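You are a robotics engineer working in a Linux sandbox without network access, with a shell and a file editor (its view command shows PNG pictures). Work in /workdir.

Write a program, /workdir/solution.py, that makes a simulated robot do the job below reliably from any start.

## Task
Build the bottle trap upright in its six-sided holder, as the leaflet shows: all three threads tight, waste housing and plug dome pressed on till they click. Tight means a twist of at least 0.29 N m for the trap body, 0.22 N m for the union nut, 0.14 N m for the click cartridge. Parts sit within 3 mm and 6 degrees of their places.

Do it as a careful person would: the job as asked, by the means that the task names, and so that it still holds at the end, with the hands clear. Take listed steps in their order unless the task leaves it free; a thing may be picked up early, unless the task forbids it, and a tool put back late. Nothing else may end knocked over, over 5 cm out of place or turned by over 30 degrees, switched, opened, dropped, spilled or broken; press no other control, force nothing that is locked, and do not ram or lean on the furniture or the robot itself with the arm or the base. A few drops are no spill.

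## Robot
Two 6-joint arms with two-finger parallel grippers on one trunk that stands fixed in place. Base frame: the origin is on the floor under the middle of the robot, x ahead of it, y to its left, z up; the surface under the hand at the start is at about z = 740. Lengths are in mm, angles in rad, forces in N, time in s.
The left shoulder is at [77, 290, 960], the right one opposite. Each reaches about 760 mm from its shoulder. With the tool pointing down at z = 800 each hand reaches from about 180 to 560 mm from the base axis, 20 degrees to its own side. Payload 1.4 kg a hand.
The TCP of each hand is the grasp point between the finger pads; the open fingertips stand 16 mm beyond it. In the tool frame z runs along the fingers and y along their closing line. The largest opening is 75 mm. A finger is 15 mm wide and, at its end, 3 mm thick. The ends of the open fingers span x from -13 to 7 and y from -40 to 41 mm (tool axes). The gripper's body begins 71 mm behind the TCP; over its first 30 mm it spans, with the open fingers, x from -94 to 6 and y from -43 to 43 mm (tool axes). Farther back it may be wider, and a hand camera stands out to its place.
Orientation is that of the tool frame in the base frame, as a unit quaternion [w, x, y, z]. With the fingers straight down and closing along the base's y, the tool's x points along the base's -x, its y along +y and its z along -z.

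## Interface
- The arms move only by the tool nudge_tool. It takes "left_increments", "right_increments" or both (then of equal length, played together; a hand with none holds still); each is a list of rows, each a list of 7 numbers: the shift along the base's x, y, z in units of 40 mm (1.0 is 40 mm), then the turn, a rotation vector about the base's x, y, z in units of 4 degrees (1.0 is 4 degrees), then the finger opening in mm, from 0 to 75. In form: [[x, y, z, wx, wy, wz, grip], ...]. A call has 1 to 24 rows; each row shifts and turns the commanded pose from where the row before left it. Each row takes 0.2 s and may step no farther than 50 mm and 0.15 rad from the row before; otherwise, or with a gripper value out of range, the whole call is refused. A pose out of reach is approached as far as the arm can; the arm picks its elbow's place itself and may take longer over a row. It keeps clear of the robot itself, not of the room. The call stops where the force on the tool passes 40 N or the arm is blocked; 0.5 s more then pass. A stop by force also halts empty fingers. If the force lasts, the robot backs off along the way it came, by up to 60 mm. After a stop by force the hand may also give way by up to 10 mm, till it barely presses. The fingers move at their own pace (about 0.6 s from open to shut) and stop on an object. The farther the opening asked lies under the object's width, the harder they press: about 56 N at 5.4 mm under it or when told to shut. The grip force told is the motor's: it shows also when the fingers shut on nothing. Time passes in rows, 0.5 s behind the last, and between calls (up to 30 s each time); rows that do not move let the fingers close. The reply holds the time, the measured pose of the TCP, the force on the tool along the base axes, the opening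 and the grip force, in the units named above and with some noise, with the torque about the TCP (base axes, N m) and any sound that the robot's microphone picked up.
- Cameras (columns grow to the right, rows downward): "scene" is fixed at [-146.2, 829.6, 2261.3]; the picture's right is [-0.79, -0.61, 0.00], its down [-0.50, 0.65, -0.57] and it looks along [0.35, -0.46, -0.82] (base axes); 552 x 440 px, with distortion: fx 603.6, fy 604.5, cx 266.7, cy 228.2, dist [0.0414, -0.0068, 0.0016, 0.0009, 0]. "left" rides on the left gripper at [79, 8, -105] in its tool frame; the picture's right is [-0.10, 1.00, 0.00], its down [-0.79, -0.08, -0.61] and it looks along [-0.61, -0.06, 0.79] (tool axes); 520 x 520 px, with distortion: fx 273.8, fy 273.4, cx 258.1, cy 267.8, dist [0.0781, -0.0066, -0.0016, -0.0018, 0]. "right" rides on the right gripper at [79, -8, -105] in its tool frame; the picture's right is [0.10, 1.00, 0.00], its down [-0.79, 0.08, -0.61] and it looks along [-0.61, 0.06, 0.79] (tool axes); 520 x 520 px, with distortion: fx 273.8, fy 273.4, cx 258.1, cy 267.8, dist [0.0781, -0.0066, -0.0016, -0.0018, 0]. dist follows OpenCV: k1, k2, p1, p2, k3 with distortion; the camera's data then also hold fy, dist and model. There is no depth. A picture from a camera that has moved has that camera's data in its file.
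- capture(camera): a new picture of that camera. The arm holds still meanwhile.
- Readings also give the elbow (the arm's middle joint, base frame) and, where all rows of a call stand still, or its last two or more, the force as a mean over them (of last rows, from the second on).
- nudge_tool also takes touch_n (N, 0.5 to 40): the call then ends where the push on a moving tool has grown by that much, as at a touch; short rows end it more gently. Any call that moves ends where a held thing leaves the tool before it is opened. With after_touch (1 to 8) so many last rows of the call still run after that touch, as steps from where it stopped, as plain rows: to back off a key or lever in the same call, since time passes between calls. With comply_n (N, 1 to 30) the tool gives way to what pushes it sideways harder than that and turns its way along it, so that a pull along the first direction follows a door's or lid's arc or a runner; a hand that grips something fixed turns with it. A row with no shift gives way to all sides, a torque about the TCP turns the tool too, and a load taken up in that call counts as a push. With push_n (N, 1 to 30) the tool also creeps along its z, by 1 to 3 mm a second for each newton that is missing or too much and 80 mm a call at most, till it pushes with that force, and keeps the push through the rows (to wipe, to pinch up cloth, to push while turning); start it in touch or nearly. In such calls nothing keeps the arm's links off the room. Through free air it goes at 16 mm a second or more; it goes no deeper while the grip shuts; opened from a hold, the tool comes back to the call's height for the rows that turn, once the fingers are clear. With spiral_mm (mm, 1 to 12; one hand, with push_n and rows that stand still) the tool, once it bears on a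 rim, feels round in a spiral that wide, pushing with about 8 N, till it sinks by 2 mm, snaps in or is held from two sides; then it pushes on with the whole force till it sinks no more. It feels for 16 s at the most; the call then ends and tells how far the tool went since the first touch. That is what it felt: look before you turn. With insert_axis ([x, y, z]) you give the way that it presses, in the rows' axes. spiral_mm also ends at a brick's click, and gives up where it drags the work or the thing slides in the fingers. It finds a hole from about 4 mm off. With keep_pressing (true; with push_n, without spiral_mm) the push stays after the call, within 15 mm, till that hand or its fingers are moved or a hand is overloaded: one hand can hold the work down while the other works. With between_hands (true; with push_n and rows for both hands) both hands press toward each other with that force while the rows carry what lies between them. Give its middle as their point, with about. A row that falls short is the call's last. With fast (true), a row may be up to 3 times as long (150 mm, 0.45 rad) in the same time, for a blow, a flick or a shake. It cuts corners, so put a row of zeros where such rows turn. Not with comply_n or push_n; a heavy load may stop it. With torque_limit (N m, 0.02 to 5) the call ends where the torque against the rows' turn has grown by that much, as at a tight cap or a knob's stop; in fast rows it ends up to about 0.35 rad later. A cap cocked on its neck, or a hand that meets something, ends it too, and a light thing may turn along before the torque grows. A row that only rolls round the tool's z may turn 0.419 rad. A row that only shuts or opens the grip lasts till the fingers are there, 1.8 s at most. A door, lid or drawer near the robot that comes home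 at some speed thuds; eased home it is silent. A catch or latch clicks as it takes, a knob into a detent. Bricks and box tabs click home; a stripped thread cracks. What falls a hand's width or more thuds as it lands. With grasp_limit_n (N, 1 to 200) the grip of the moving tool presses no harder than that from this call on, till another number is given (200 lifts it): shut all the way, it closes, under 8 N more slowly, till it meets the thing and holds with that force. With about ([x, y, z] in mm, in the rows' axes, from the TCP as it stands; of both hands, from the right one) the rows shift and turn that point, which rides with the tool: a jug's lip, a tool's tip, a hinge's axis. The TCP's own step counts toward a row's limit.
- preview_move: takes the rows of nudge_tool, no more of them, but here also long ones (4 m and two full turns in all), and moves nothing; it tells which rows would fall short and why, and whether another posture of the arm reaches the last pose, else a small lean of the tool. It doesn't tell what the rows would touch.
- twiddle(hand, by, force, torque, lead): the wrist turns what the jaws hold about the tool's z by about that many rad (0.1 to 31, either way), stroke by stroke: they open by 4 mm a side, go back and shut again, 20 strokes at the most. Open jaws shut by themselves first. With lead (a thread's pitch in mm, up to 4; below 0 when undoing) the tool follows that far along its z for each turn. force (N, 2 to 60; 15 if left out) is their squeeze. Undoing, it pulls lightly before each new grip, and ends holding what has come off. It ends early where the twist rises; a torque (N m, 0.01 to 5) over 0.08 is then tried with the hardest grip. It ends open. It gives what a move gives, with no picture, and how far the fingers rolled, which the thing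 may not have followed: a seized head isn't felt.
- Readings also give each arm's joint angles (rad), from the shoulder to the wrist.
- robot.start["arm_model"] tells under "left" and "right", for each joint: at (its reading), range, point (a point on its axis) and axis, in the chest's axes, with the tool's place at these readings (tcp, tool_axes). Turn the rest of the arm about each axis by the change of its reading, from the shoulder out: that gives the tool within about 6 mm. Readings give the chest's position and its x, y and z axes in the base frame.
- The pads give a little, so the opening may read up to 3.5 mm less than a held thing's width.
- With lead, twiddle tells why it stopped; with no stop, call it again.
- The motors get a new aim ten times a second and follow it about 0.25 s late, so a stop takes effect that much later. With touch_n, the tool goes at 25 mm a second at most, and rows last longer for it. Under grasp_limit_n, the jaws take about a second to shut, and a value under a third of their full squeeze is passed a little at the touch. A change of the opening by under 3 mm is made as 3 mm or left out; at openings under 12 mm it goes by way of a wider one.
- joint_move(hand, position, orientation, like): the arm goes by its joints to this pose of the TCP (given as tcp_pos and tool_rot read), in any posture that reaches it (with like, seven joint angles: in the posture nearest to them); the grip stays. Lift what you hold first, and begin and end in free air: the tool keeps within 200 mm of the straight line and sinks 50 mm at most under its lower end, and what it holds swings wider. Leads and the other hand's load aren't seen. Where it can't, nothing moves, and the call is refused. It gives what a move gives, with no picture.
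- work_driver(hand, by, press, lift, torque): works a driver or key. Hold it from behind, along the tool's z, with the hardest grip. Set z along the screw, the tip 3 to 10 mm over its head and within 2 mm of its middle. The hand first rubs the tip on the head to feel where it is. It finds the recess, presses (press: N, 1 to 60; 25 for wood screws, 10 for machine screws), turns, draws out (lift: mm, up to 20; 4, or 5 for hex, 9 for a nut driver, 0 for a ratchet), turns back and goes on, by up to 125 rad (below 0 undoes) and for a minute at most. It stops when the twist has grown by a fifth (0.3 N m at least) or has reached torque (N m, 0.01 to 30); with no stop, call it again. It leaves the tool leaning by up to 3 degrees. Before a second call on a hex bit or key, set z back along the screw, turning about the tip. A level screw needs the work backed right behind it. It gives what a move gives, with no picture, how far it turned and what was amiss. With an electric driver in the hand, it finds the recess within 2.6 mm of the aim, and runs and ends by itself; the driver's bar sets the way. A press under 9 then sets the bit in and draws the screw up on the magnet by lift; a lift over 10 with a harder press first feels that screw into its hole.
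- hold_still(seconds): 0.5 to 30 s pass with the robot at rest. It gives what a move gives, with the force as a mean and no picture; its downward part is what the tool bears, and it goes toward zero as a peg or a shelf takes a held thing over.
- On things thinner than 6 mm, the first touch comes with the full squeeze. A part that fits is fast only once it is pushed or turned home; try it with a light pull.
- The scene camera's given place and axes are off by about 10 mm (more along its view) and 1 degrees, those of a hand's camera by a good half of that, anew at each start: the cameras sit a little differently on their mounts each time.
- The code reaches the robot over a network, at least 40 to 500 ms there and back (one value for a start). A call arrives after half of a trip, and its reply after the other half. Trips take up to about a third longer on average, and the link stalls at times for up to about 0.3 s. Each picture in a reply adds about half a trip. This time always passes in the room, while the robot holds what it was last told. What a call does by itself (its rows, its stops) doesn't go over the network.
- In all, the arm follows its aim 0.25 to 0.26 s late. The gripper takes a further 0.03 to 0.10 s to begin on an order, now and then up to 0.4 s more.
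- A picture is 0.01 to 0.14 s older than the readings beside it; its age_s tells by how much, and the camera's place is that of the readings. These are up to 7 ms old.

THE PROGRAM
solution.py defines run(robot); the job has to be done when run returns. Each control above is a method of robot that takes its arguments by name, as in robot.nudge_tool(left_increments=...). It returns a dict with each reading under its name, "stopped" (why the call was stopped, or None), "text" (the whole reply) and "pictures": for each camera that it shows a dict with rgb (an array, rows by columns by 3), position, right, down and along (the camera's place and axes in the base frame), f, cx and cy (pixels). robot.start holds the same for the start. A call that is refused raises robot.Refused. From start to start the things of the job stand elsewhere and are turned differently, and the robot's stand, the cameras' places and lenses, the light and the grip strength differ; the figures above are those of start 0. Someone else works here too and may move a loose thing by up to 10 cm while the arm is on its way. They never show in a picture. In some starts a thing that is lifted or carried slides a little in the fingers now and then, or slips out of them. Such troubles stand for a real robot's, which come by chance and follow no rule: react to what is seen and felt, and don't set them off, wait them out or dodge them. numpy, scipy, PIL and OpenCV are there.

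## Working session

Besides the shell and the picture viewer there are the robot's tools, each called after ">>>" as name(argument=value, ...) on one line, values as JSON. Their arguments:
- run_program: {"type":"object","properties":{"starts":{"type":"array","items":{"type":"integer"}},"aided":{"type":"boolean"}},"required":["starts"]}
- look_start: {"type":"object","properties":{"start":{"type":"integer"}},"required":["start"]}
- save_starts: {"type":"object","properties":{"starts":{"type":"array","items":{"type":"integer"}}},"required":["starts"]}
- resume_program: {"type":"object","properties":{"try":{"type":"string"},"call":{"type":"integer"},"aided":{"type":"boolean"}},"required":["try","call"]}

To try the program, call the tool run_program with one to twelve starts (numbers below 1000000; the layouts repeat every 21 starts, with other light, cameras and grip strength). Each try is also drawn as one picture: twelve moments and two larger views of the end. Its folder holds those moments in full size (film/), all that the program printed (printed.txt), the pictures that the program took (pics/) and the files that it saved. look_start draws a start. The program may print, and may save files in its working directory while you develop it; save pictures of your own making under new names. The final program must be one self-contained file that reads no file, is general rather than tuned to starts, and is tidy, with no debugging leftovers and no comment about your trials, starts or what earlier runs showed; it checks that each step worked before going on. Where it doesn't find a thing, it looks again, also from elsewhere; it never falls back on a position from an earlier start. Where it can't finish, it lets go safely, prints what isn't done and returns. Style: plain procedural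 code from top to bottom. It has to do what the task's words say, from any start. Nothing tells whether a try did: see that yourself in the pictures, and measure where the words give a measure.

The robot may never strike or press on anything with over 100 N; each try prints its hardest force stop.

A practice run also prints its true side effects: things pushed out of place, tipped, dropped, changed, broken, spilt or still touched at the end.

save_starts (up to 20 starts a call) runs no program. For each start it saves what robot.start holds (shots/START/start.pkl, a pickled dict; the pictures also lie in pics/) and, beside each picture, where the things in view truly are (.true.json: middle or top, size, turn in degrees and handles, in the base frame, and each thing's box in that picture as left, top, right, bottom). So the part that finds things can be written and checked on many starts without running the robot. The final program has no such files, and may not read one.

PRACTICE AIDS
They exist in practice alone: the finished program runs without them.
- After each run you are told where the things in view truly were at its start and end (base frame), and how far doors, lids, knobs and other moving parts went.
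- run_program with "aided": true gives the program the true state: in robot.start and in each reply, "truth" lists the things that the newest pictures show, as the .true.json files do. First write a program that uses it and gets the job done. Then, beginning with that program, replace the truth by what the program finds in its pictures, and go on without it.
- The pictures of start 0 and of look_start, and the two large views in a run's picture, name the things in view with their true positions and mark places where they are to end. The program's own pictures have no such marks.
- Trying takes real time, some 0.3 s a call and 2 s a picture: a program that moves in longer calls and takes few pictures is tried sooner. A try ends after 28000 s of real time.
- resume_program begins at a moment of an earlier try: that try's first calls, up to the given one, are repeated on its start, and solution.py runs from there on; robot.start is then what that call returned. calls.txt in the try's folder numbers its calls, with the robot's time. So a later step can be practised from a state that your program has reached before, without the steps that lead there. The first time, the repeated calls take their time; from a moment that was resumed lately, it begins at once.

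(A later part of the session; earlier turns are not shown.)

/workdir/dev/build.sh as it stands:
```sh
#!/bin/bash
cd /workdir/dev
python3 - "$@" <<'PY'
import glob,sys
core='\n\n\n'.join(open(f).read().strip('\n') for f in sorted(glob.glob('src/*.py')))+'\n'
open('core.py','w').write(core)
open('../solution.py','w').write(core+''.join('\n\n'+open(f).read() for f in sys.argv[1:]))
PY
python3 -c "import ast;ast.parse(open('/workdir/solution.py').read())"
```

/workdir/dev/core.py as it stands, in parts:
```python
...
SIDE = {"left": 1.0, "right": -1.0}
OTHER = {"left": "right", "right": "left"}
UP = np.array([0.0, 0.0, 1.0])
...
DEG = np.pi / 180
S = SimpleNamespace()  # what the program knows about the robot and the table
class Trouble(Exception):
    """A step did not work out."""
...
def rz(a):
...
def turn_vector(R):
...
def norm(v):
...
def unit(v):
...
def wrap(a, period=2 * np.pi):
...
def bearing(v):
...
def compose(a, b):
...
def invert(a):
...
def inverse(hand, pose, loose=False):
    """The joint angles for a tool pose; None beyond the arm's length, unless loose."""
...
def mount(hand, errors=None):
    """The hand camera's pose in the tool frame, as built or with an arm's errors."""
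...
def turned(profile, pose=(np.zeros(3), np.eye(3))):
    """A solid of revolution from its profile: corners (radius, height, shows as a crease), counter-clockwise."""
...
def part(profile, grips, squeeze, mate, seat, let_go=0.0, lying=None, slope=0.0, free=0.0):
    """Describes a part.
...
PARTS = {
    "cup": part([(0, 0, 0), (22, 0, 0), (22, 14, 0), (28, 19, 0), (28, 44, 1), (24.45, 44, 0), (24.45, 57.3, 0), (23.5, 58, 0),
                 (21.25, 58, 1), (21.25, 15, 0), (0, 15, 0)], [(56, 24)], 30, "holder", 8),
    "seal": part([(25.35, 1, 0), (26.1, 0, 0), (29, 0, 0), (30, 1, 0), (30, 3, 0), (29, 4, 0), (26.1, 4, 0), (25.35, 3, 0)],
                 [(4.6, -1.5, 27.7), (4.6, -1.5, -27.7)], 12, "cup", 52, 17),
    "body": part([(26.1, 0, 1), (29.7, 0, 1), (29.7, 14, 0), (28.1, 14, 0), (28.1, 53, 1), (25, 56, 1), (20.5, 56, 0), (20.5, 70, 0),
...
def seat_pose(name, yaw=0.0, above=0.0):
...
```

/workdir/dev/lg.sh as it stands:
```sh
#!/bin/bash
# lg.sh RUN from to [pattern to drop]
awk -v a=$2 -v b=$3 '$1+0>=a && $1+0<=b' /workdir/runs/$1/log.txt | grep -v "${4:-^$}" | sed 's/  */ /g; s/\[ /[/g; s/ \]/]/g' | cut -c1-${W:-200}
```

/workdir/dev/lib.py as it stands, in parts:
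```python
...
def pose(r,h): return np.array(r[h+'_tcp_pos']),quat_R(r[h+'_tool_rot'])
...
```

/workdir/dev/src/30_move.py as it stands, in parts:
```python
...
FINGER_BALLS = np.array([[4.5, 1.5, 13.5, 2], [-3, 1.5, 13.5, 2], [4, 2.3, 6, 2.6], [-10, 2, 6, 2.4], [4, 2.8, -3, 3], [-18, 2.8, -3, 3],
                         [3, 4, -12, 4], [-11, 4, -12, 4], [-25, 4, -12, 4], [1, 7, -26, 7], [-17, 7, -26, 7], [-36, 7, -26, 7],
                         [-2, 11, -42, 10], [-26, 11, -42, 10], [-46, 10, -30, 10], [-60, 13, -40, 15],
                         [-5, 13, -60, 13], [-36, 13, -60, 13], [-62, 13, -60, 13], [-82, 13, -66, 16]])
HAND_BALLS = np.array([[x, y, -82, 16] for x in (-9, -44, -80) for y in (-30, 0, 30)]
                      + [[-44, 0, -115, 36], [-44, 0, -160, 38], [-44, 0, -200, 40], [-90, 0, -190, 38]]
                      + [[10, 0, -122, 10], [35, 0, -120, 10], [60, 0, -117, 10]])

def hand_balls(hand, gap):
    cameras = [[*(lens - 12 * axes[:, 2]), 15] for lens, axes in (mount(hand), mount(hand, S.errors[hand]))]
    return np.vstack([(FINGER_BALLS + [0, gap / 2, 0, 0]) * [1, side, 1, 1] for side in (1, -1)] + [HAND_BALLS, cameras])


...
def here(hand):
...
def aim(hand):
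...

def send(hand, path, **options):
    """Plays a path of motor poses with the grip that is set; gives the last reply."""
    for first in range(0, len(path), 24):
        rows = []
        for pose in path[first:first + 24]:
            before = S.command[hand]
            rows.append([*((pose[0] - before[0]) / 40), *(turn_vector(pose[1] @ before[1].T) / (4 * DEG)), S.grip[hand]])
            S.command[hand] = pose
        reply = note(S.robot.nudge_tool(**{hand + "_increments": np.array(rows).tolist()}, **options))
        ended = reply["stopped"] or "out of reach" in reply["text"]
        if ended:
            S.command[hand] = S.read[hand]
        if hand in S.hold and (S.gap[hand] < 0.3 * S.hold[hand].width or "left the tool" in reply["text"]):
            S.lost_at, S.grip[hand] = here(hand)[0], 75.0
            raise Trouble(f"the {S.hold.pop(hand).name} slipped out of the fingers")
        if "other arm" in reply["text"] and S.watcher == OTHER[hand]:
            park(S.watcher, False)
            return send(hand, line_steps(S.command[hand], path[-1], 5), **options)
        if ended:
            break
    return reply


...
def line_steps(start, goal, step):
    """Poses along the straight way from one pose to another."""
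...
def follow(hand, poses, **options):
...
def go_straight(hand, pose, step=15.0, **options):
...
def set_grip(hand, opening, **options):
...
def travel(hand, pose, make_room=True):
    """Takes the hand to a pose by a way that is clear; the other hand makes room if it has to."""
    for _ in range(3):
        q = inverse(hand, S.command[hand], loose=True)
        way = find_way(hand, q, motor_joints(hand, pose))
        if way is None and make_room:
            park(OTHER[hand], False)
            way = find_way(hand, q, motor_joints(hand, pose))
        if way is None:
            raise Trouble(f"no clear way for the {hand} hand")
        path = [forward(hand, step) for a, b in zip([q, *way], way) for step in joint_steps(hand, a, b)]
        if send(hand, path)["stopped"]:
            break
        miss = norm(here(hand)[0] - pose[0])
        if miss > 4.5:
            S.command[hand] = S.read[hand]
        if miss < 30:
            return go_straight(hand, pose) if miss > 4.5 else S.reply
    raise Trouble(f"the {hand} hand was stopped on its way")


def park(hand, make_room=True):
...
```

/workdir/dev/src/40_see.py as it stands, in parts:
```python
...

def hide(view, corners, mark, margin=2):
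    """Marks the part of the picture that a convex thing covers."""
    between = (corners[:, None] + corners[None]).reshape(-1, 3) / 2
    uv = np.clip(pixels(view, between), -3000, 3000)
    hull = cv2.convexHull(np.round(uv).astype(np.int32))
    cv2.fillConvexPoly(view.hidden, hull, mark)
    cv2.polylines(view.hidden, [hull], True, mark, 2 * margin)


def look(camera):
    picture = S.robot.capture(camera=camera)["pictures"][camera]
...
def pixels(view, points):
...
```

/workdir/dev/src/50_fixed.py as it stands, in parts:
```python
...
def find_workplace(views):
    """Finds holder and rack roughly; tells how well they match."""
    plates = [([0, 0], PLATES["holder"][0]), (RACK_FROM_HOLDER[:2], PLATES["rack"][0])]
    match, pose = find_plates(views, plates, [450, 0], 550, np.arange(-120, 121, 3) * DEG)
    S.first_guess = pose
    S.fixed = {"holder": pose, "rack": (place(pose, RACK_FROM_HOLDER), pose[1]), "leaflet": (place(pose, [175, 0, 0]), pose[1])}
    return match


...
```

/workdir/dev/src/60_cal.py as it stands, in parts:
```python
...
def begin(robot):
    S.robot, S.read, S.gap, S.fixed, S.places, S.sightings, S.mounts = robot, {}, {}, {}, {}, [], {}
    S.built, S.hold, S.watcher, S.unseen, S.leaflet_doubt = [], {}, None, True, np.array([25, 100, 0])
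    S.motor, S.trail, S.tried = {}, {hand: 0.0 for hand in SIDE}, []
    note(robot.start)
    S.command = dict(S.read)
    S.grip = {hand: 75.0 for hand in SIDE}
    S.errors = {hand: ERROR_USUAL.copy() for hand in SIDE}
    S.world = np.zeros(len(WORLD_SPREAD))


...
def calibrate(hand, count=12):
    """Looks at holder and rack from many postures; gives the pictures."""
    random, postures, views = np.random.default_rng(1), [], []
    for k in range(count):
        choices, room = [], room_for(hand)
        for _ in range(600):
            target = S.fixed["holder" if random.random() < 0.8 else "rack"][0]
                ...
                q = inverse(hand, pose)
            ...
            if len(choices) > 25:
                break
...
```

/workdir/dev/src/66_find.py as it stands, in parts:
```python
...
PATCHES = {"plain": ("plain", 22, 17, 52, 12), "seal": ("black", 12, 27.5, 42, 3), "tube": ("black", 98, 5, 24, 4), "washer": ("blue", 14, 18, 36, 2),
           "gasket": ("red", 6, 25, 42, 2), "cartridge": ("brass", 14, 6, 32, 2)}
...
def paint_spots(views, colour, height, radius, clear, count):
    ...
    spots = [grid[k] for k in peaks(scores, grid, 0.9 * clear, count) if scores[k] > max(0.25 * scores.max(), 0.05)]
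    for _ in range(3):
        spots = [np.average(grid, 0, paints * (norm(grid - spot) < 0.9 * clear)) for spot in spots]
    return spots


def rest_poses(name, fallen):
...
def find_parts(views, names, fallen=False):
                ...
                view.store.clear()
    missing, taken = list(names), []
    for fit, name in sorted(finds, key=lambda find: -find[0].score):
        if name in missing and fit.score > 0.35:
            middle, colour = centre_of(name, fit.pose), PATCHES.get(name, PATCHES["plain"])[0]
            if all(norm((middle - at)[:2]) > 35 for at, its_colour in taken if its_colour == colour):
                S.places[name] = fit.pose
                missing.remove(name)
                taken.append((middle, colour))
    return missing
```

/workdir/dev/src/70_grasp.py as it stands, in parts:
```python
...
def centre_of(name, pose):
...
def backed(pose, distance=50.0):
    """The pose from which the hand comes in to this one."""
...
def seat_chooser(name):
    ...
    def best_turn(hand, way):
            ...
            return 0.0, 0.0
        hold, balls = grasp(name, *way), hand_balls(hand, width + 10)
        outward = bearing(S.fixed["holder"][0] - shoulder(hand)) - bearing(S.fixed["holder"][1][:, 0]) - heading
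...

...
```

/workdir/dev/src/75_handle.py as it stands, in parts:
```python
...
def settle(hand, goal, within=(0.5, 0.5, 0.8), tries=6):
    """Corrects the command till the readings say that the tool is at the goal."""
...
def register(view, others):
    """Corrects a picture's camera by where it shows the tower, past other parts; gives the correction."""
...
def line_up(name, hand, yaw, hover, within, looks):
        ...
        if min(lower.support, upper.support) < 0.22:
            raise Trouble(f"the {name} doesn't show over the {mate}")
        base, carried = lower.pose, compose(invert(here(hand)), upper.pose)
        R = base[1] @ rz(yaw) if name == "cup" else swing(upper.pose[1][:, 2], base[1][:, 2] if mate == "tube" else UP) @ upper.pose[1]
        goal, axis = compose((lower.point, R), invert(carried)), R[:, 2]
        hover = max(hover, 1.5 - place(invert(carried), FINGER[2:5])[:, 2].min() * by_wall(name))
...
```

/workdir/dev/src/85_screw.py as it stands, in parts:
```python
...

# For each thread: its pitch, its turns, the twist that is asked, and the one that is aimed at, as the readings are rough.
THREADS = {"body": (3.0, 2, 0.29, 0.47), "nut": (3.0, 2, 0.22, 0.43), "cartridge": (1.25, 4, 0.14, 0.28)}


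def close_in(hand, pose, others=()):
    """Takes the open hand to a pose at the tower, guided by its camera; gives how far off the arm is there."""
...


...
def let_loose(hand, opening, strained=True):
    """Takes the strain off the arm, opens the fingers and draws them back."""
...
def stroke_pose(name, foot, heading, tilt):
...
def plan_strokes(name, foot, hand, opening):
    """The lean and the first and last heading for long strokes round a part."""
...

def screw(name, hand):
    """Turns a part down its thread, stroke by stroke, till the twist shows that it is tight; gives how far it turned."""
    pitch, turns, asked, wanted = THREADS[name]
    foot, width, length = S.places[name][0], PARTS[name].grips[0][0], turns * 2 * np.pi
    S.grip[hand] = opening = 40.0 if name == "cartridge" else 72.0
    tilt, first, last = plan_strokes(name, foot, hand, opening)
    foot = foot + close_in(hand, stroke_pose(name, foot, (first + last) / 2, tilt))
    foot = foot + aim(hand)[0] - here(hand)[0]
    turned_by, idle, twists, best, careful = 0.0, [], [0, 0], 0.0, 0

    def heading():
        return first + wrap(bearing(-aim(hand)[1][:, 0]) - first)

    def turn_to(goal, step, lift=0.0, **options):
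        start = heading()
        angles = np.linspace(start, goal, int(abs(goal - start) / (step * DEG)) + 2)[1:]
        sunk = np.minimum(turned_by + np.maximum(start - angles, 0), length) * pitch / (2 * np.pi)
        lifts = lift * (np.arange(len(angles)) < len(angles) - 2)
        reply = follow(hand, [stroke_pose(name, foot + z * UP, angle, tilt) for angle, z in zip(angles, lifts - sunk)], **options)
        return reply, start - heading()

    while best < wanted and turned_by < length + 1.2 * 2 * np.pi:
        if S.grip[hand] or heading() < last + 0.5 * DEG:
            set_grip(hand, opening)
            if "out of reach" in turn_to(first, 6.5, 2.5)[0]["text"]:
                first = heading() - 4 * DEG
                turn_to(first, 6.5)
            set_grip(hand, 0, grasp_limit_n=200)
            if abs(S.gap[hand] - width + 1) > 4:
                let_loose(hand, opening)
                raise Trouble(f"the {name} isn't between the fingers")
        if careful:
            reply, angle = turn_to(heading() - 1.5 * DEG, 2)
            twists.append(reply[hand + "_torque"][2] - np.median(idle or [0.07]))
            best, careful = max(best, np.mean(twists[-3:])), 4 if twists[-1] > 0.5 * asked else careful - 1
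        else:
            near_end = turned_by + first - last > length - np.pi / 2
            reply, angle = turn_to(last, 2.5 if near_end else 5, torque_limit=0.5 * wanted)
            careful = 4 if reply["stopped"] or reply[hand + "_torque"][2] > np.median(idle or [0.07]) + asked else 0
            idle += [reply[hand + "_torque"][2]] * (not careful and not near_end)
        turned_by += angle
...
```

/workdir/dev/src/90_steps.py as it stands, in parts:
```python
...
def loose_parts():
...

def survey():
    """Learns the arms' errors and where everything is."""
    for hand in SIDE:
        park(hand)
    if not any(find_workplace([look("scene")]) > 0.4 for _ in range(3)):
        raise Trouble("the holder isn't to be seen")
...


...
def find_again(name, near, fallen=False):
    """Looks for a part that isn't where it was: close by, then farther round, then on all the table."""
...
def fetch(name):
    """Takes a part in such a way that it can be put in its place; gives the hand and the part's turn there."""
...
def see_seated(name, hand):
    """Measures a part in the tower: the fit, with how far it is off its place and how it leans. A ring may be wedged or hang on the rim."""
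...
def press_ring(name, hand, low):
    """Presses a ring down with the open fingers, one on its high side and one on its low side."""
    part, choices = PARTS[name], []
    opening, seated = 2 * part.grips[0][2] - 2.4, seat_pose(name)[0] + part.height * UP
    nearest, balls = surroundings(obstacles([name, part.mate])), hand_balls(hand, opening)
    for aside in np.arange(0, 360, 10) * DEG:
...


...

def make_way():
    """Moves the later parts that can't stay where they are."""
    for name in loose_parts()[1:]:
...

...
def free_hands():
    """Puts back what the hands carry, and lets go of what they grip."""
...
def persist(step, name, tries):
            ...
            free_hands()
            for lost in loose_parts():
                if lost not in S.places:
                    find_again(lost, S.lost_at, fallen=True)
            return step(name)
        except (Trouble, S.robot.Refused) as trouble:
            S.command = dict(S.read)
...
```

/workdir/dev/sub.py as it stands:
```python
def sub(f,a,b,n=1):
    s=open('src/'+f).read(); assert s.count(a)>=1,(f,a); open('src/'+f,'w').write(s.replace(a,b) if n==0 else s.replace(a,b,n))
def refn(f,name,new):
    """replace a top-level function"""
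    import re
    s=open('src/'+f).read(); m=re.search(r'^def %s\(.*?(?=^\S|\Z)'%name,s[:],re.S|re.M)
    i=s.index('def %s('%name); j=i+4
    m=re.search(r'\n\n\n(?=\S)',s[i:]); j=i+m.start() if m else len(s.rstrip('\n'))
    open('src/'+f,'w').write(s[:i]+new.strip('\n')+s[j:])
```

```bash
cd /workdir/dev && W=200 ./lg.sh 052_start55 270 340; echo; W=250 ./lg.sh 052_start60 1 200 | tail; echo;  W=200 ./lg.sh 052_start50 232 280
```

```text
 271 lowered 6.9 of 6.0 at [561.8 -150. 873.1] lag [-2.4 0.7 -3.7] F [-4.2, -0.6, 4.2] T [-0.08, 0.3, -0.01] gap 39.1
 274 ===== check_seat body right t472 cpu98
 276 reg r [-2. -2.6 1.1] 0.70/72
 276 reg l [-2.9 -0.5 -0.1] 0.57/215
 276 see body 0.63(0.59)/475 moved [0.2 0.5 -0.4] at [0.2 0.5 97.6] lean [0.7 0.5] T[body [570.0, -141.0] yaw 91.0 tilt 0 z [802.0, 874.0]]
 276 SEAT body 0.63 [0.2 0.5 5.6] [0.7 0.5]
 276 ===== tighten body t472 cpu99
 277 strokes [37. 76. -44.]
 279 reg r [-1.4 -1.7 0.6] 0.66/330
 281 reg r [-1.2 -1.6 0.6] 0.64/338
 288 send1 at [571.5 -148.4 881.7] lag [-2.5 -1.1 -1.7] F [-4.5, 0.3, -0.3] T [-0.02, -0.06, 0.03] gap 0.0
 290 TROUBLE the body isn't between the fingers
 290 ===== tighten body t498 cpu100
 290 strokes [37. 76. -44.]
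 292 reg r [-0.9 -1.5 0.3] 0.65/332
 294 reg r [-1.2 -1.9 1.] 0.60/347
 300 send1 at [570.2 -147.2 881.] lag [-0.5 -0.7 -1.4] F [2.8, 1.6, 0.3] T [-0.06, 0.02, 0.01] gap 0.0
 302 TROUBLE the body isn't between the fingers
 303 END t522 cpu101 T[cup [570.0, -150.0] yaw -30.0 tilt 0 z [748.0, 806.0]] T[seal [570.0, -151.0] yaw -58.0 tilt 0 z [792.0, 796.0]] T[body [571.0, -142.0] yaw 82.0 tilt 0 z [802.0, 874.0]]

 67 !! None left hand out of reach, approached as far as the arm can: row 9 (row 9: the arm would meet the other arm; short by 6.0 mm and 0.052 rad)
 68 !! None left hand out of reach, approached as far as the arm can: row 1 (row 1: the arm would meet the other arm; short by 11.0 mm and 0.087 rad)
 69 !! None left hand out of reach, approached as far as the arm can: row 1 (row 1: the arm would meet the other arm; short by 10.0 mm and 0.087 rad)
 69 TROUBLE the left hand was stopped on its way
 71 END t156 cpu11

 234 send24 at [516.5 -99.2 875.] lag [-0.1 2.8 1.3] F [-8.3, -4.6, -0.2] T [-0.04, 0.0, 0.04] gap 39.3
 238 send24 at [516.1 -98.2 871.9] lag [0.3 1.8 3.4] F [-7.6, -3.8, -1.0] T [-0.02, -0.02, 0.06] gap 39.3
 242 send24 at [516.1 -98.8 871.6] lag [0.3 2.4 2.6] F [-4.8, -3.2, -0.7] T [-0.03, 0.03, 0.06] gap 39.3
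 246 send24 at [515.3 -98.4 871.3] lag [1.1 2. 1.9] F [-6.9, -4.4, 0.5] T [0.03, 0.06, 0.1] gap 39.1
 250 send1 at [520.3 -103.7 868.5] lag [0. 0. 0.9] F [-1.8, -0.5, 3.4] T [-0.01, -0.01, 0.06] gap 46.4
 252 TROUBLE the body isn't between the fingers
 252 ===== tighten body t439 cpu95
 252 strokes [22. 83. -37.]
 254 reg r [-1.1 -1.4 5.3] 0.56/301
 256 reg r [-0.9 -1.5 5.9] 0.54/301
 266 send24 at [515.5 -99. 872.7] lag [1.1 2.5 -3.3] F [-3.0, -1.2, 1.2] T [0.06, 0.06, 0.01] gap 39.0
 270 send24 at [518.7 -104.1 871.6] lag [0. 0. 0.] F [-5.2, -1.7, -0.4] T [0.02, -0.02, -0.05] gap 39.1
 271 send1 at [519.2 -103.6 871.] lag [-0.4 -0.4 -1.8] F [1.7, 0.9, 4.1] T [-0.01, 0.0, 0.01] gap 39.1
 272 send1 at [519.3 -103.8 871.1] lag [-0.6 -0.2 -1.9] F [4.5, 0.0, 3.1] T [-0.05, 0.01, 0.09] gap 39.1
 273 send1 at [519.1 -104. 870.8] lag [-0.6 0.1 -1.6] F [-7.4, -3.6, 1.1] T [0.04, -0.03, 0.44] gap 39.1
 274 send1 at [519.5 -103.9 871.] lag [-1. 0.1 -1.7] F [-0.7, -0.8, 1.7] T [0.07, -0.02, 0.61] gap 39.1
 275 send1 at [518.9 -103.4 871.6] lag [-0.6 -0.4 -2.4] F [8.8, 1.8, 5.6] T [0.07, 0.63, 0.91] gap 39.1
 276 send1 at [518.8 -102.7 871.7] lag [0.1 -0.7 -0.] F [-3.7, -2.3, 0.6] T [0.02, -0.05, 0.07] gap 39.1
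 278 screwed body 140
 278 ===== check_seat body right t478 cpu97
 279 reg r [0.1 -0.3 -0.5] 0.72/120
 279 see body 0.74(0.74)/251 moved [0.7 0.6 -0.9] at [0.7 0.6 91.1] lean [0.6 -0.1] T[body [528.0, -97.0] yaw 25.0 tilt 0 z [796.0, 868.0]]
 279 SEAT body 0.74 [0.7 0.6 -0.9] [0.6 -0.1]
 279 ===== build_in tube t478 cpu97
 279 direct tube 62 0.84
 279 take tube right 0 [30. 48. 0.] q2 1.12
```

```bash
cd /workdir/dev && rm -rf /tmp/src_bak6 && cp -r src /tmp/src_bak6 && python3 - <<'EOF'
exec(open('sub.py').read())
# 1 hide
refn('40_see.py','hide','''
def hide(view, corners, mark, margin=2):
    """Marks the part of the picture that a convex thing covers."""
    between = np.vstack([(share * corners[:, None] + (1 - share) * corners).reshape(-1, 3) for share in (0.5, 0.7, 0.9)])
    between = between[(between - view.pose[0]) @ view.pose[1][:, 2] > 12]
    if len(between):
        hull = cv2.convexHull(np.round(np.clip(pixels(view, between), -3000, 3000)).astype(np.int32))
        cv2.fillConvexPoly(view.hidden, hull, mark)
        cv2.polylines(view.hidden, [hull], True, mark, 2 * margin)
''')
sub('66_find.py','''    missing, taken = list(names), []
    for fit, name in sorted(finds, key=lambda find: -find[0].score):
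        if name in missing and fit.score > 0.35:
            middle, colour = centre_of(name, fit.pose), PATCHES.get(name, PATCHES["plain"])[0]
            if all(norm((middle - at)[:2]) > 35 for at, its_colour in taken if its_colour == colour):
                S.places[name] = fit.pose
                missing.remove(name)
                taken.append((middle, colour))
    return missing''','''    missing, colours = list(names), {name: PATCHES.get(name, PATCHES["plain"])[0] for name in PARTS}
    for fit, name in sorted(finds, key=lambda find: -find[0].score):
        alike = [centre_of(other, pose) for other, pose in S.places.items() if other not in missing and colours[other] == colours[name]]
        if name in missing and fit.score > 0.35 and all(norm((centre_of(name, fit.pose) - at)[:2]) > 35 for at in alike):
            S.places[name] = fit.pose
            missing.remove(name)
    return missing''')
# 2 other arm
sub('30_move.py','''def send(hand, path, **options):
    """Plays a path of motor poses with the grip that is set; gives the last reply."""''','''def send(hand, path, make_room=True, **options):
    """Plays a path of motor poses with the grip that is set; gives the last reply. An idle hand that bars the way is parked."""''')
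sub('30_move.py','''        if "other arm" in reply["text"] and S.watcher == OTHER[hand]:
            park(S.watcher, False)
            return send(hand, line_steps(S.command[hand], path[-1], 5), **options)
''','''        if "other arm" in reply["text"] and make_room and S.grip[OTHER[hand]]:
            park(OTHER[hand], False)
            rest = path[np.argmin([norm(pose[0] - S.read[hand][0]) + 100 * norm(turn_vector(pose[1] @ S.read[hand][1].T)) for pose in path]):]
            return send(hand, line_steps(S.command[hand], rest[0], 5) + rest[1:], False, **options)
''')
sub('30_move.py','''    for _ in range(3):
        q = inverse(hand, S.command[hand], loose=True)
''','''    if S.grip[hand] and abs(S.grip[hand] - S.gap[hand]) > 5:
        set_grip(hand, S.grip[hand])
    for _ in range(3):
        q = inverse(hand, S.command[hand], loose=True)
''')
sub('30_move.py','if send(hand, path)["stopped"]:','if send(hand, path, make_room)["stopped"]:')
# 5 margin
sub('30_move.py','''def hand_balls(hand, gap):
    cameras = [[*(lens - 12 * axes[:, 2]), 15] for lens, axes in (mount(hand), mount(hand, S.errors[hand]))]
    return np.vstack([(FINGER_BALLS + [0, gap / 2, 0, 0]) * [1, side, 1, 1] for side in (1, -1)] + [HAND_BALLS, cameras])''','''def hand_balls(hand, gap, spare=0.0):
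    """Balls that cover a hand, with some room to spare round all but the fingers."""
    cameras = [[*(lens - 12 * axes[:, 2]), 15] for lens, axes in (mount(hand), mount(hand, S.errors[hand]))]
    fingers = [(FINGER_BALLS + [0, gap / 2, 0, 0]) * [1, side, 1, 1] for side in (1, -1)]
    return np.vstack(fingers + [np.vstack([HAND_BALLS, cameras]) + [0, 0, 0, spare]])''')
sub('70_grasp.py','hand_balls(hand, width + 10)','hand_balls(hand, width + 10, 7)')
sub('60_cal.py','np.random.default_rng(1), [], []','np.random.default_rng(len(S.sightings) + 1), [], []')
# 3 screw
sub('85_screw.py','''# For each thread: its pitch, its turns, the twist that is asked, and the one that is aimed at, as the readings are rough.
THREADS = {"body": (3.0, 2, 0.29, 0.47), "nut": (3.0, 2, 0.22, 0.43), "cartridge": (1.25, 4, 0.14, 0.28)}
''','''# For each thread: its pitch, the twist that is asked, and the one that is aimed at, as the readings are rough.
THREADS = {"body": (3.0, 0.29, 0.47), "nut": (3.0, 0.22, 0.43), "cartridge": (1.25, 0.14, 0.28)}
''')
refn('85_screw.py','close_in','''
def true_up(hand, pose, others=()):
    """Brings the open hand just to a pose at the tower, by what its camera shows; gives how far off the arm is there."""
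    shift = -register(look(hand), others)
    settle(hand, (pose[0] + shift, pose[1]))
    return shift


def close_in(hand, pose, others=()):
    """Takes the open hand to a pose at the tower, guided by its camera; gives how far off the arm is there."""
    travel(hand, backed(pose, 40))
    go_straight(hand, (pose[0] - register(look(hand), others), pose[1]), 8)
    return true_up(hand, pose, others)
''')
refn('85_screw.py','screw','''
def screw(name, hand):
    """Turns a part down its thread, stroke by stroke, till the twist shows that it is tight; gives how far it turned."""
    pitch, asked, wanted = THREADS[name]
    (foot, axes), width = S.places[name], PARTS[name].grips[0][0]
    length = 2 * np.pi * (foot - seat_pose(name)[0])[2] / pitch
    S.grip[hand] = opening = 40.0 if name == "cartridge" else 72.0
    tilt, first, last = plan_strokes(name, foot, hand, opening)
    middle = (first + last) / 2
    offsets = {middle: close_in(hand, stroke_pose(name, foot, middle, tilt)) + aim(hand)[0] - here(hand)[0]}
    turned_by, idle, twists, best, careful = 0.0, [], [0, 0], 0.0, 0

    def heading():
        return first + wrap(bearing(-aim(hand)[1][:, 0]) - first)

    def foot_after(angle):
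        return foot - min(turned_by + max(angle, 0), length) * pitch / (2 * np.pi) * UP

    def turn_to(goal, step, lift=0.0, **options):
        start, known = heading(), sorted(offsets)
        angles = np.linspace(start, goal, int(abs(goal - start) / (step * DEG)) + 2)[1:]
        shifts = np.transpose([np.interp(angles, known, [offsets[angle][k] for angle in known]) for k in range(3)])
        shifts[:-2] += lift * UP
        reply = follow(hand, [stroke_pose(name, foot_after(start - angle) + shift, angle, tilt) for angle, shift in zip(angles, shifts)], **options)
        return reply, start - heading()

    while best < wanted and turned_by < length + 1.2 * 2 * np.pi and first - last > 15 * DEG:
        if S.grip[hand] or heading() < last + 0.5 * DEG:
            set_grip(hand, opening)
            if "out of reach" in turn_to(first, 6.5, 2.5)[0]["text"]:
                first = min(heading(), first) - 4 * DEG
                continue
            if first not in offsets:
                offsets[first] = true_up(hand, stroke_pose(name, foot_after(0), first, tilt)) + aim(hand)[0] - here(hand)[0]
            set_grip(hand, 0, grasp_limit_n=200)
            if abs(S.gap[hand] - width + 1) > 4:
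                first, S.grip[hand] = first - 15 * DEG, opening
                continue
        if careful:
            reply, angle = turn_to(heading() - 1.5 * DEG, 2)
            twists.append(reply[hand + "_torque"][2] - np.median(idle or [0.07]))
            best, careful = max(best, np.mean(twists[-3:])), 4 if twists[-1] > 0.5 * asked else careful - 1
        else:
            near_end = turned_by + first - last > length - np.pi / 2
            reply, angle = turn_to(last, 2.5 if near_end else 5, torque_limit=0.5 * wanted)
            careful = 4 if reply["stopped"] or reply[hand + "_torque"][2] > np.median(idle or [0.07]) + asked else 0
            idle += [reply[hand + "_torque"][2]] * (not careful and not near_end)
        turned_by += angle
        S.places[name] = foot_after(0), rz(-turned_by) @ axes
        if "out of reach" in reply["text"]:
            last = heading() + 4 * DEG
    let_loose(hand, opening)
    if best < asked + 0.04:
        raise Trouble(f"the {name} doesn't get tight")
    return turned_by
''')
# 4 ring
sub('90_steps.py','''    """Presses a ring down with the open fingers, one on its high side and one on its low side."""''','''    """Presses a ring down with the open fingers, one on its high side and one on its low side, toward which it is shifted by low."""''')
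sub('90_steps.py','seat_pose(name)[0] + part.height * UP\n','seat_pose(name)[0] + part.height * UP + low\n')
sub('90_steps.py','''    for _ in range(3):
        fit = see_seated(name, hand)
        if not fit.centred or fit.miss[2] < 2.7:
            break
        press_ring(name, hand, fit.lean)''','''    for aside in (0.8, 1.5, 2.2):
        fit = see_seated(name, hand)
        if not fit.centred or fit.miss[2] < 2.7:
            break
        press_ring(name, hand, aside * unit(fit.lean))''')
# persist
sub('90_steps.py','''    make_way()
    hand, yaw = fetch(name)''','''    for lost in loose_parts():
        if lost not in S.places:
            find_again(lost, S.lost_at, fallen=True)
    make_way()
    hand, yaw = fetch(name)''')
refn('90_steps.py','persist','''
def persist(tries, step, *name):
    """Does a step; where it goes wrong, frees the hands and begins it again."""
    for left in range(tries)[::-1]:
        try:
            free_hands()
            return step(*name)
        except (Trouble, S.robot.Refused) as trouble:
            S.command = dict(S.read)
            if not left:
                raise
            print(f"{trouble}: trying again")
''')
sub('90_steps.py','''        survey()
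        for name in PARTS:
            persist(build_in, name, 5)
            if name in THREADS:
                persist(tighten, name, 2)''','''        persist(3, survey)
        for name in PARTS:
            persist(6, build_in, name)
            if name in THREADS:
                persist(4, tighten, name)''')
# line_up: keep the hold up to date
sub('75_handle.py','''            raise Trouble(f"the {name} doesn't show over the {mate}")
''','''            raise Trouble(f"the {name} doesn't show over the {mate}")
        if upper.support > 0.5 and views[0].registered:
            S.hold[hand].pose = compose(invert(views[0].tool), upper.pose)
''')
EOF
./build.sh xlog.py; python3 undef.py | grep -v "unused local"; grep -n "S.grip\[" src/*.py | cut -c1-150; cat t10.py
```

```text
unused globals {'run'}
src/30_move.py:48:    its_balls = arm_balls(other, aim(other), hand_balls(other, S.grip[other]))
src/30_move.py:97:            rows.append([*((pose[0] - before[0]) / 40), *(turn_vector(pose[1] @ before[1].T) / (4 * DEG)), S.grip[hand]])
src/30_move.py:104:            S.lost_at, S.grip[hand] = here(hand)[0], 75.0
src/30_move.py:106:        if "other arm" in reply["text"] and make_room and S.grip[OTHER[hand]]:
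src/30_move.py:144:    S.grip[hand] = float(np.clip(opening, 0, 75))
src/30_move.py:187:    if S.grip[hand] and abs(S.grip[hand] - S.gap[hand]) > 5:
src/30_move.py:188:        set_grip(hand, S.grip[hand])
src/65_survey.py:22:    S.grip[hand] = 75.0
src/85_screw.py:28:    S.grip[hand] = 70.0
src/85_screw.py:72:    S.grip[hand] = opening = 40.0 if name == "cartridge" else 72.0
src/85_screw.py:93:        if S.grip[hand] or heading() < last + 0.5 * DEG:
src/85_screw.py:102:                first, S.grip[hand] = first - 15 * DEG, opening
src/90_steps.py:66:    S.grip[hand], S.watcher = opening_for(name, way[0]), None
src/90_steps.py:77:            balls, nearest = hand_balls(hand, S.grip[hand]), surroundings(obstacles([name]))
src/90_steps.py:203:        S.grip[hand], depth = opening, rise(name) + 3
src/90_steps.py:287:        elif not S.grip[hand]:
exec(open('lr.py').read())
import sys
np.set_printoptions(suppress=True,linewidth=200)
def setup(i):
    S.fixed,S.places,S.errors=pickle.load(open(f'lay{i}.pkl','rb'))
    defaults(); S.unseen=False; S.built=[]; S.watcher=None; S.hold={}; S.leaflet_doubt=np.zeros(3); S.gap={h:75 for h in SIDE}; S.grip=dict(S.gap)
def wtxt(p): return '%s%d/%d/%d'%(p[1][0],p[2][0],round(p[2][2]/DEG),round(p[2][3]/DEG))
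if __name__=='__main__':
  for i in map(int,sys.argv[1:]):
    setup(i); out=[]; t0=time.time()
    for name in PARTS:
        for other in list(PARTS)[len(S.built)+1:]:
            if in_the_way(other):
                o=pick_options(other); p=plan_move(other,o); out.append('EARLY(%s) %s %.2f %s'%(name,other,o[0][0],wtxt(p))); S.places[other]=p[3]
        txt=''; c=centre_of(name,S.places[name])
        for k in range(3):
            o=pick_options(name); d=plan_direct(name,o); w=d[0]
            if w>(0.3,0.1,0)[k]: break
            if not o: txt+=' NONE'; break
            p=plan_move(name,o); txt+=' (%.2f|%.2f)mv'%(w,o[0][0])
            if len(p)<2: txt+='FAIL'; break
            S.places[name]=p[3]; txt+=wtxt(p)
        if txt or w<0.4 or name in('housing','dome') and d[2][2]>44*DEG: out.append('%s[r%d]%s %.2f %s'%(name,min(norm((c-shoulder(h))[:2]) for h in SIDE),txt,w,wtxt(d) if w else ''))
        S.places[name]=seat_pose(name); S.built.append(name)
    print(i,'; '.join(out),'%.0fs'%(time.time()-t0),flush=True)
```

```bash
cd /workdir/dev && python3 - <<'EOF'
exec(open('sub.py').read())
sub('60_cal.py','''S.built, S.hold, S.watcher, S.unseen, S.leaflet_doubt = [], {}, None, True, np.array([25, 100, 0])''','''S.built, S.hold, S.watcher, S.unseen = [], {}, None, True''')
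sub('60_cal.py','''    S.motor, S.trail, S.tried = {}, {hand: 0.0 for hand in SIDE}, []''','''    S.motor, S.trail, S.tried, S.leaflet_doubt = {}, {hand: 0.0 for hand in SIDE}, [], np.zeros(3)''')
sub('50_fixed.py','''    S.first_guess = pose
''','''    S.first_guess, S.leaflet_doubt = pose, np.array([25, 100, 0])
''')
EOF
./build.sh xlog.py; export OMP_NUM_THREADS=1; (python3 t10.py 0 1 2 3 4 5 6 7 8 9 10 > /tmp/a.txt 2>&1 &  python3 t10.py 11 12 13 14 15 16 17 18 19 20 > /tmp/b.txt 2>&1; wait); cat /tmp/a.txt /tmp/b.txt
```

```text
0 cartridge[r685] (0.00|0.07)mvr2/-42/16 0.44 r0/60/0 13s
1 cartridge[r588] (0.00|0.70)mvr1/126/0 0.58 r0/78/0 17s
2 strainer[r713] (0.00|0.06)mvr1/68/90 0.95 l0/30/0; cartridge[r554] (0.00|0.96)mvl0/-54/0 0.42 l0/60/0 28s
3 EARLY(cup) cartridge 0.27 r2/-96/0; body[r645] (0.14|0.29)mvr0/84/0 0.49 r0/54/0; housing[r707] (0.00|0.78)mvr0/61/0 1.00 r0/30/0 17s
4 cartridge[r584] (0.20|0.28)mvr2/-42/16 0.61 l0/60/0 17s
5 EARLY(cup) strainer 1.00 r0/22/0; body[r299] (0.29|0.97)mvl0/-48/0 0.40 r0/48/0 16s
6 body[r565] (0.00|0.98)mvl0/-54/0 0.51 l0/48/0; cartridge[r505] (0.18|0.84)mvr1/108/0 0.63 r0/60/0 31s
7 body[r406] 0.36 l0/90/0; cartridge[r461] (0.00|0.96)mvr0/-78/0 0.50 r0/60/0; dome[r545] (0.00|1.00)mvr0/22/0 0.91 l0/37/0 10s
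8 housing[r595] (0.00|1.00)mvl0/37/0 1.00 r0/30/0 13s
9 EARLY(cup) cartridge 0.93 r0/120/0; body[r439] (0.17|0.99)mvl1/114/0 0.65 l0/48/0 16s
10 body[r337] (0.00|0.96)mvl0/-54/0 0.45 l0/48/0; cartridge[r611] (0.00|0.80)mvr0/-54/0 0.53 l0/84/0 21s
11 dome[r418] (0.00|1.00)mvr0/12/0 0.94 l0/37/0 15s
12 EARLY(cup) cartridge 0.99 r0/-90/0 19s
13 body[r622] (0.00|0.63)mvr0/-54/0 0.49 r0/48/0 9s
14 body[r467] 0.38 l0/78/0 5s
15 cartridge[r593] (0.00|0.72)mvr0/132/0 0.60 r0/60/0; dome[r314] (0.00|1.00)mvr0/-12/0 0.94 l0/37/0 29s
16 body[r445] (0.00|0.99)mvr1/114/0 0.62 r0/54/0; strainer[r175] (0.00|1.00)mvr0/-12/0 1.00 r0/30/0; cartridge[r413] (0.00|0.91)mvr1/-102/0 0.59 r0/60/0 20s
17 cartridge[r518] (0.00|0.96)mvr1/108/0 0.65 r0/60/0 17s
18 housing[r531] (0.00|1.00)mvl0/22/0 1.00 r0/30/0; cartridge[r576] (0.00|0.76)mvr0/126/0 0.59 r0/72/0 17s
19 body[r416] 0.33 l0/84/0; cartridge[r456] (0.00|1.00)mvr0/102/0 0.53 r0/84/0; dome[r552] (0.00|1.00)mvr0/37/0 0.94 l0/37/0 54s
20 body[r551] (0.00|0.99)mvl1/132/0 0.48 r0/54/0; tube[r652] (0.00|1.00)mvl0/52/0 1.00 r0/30/0 20s
```

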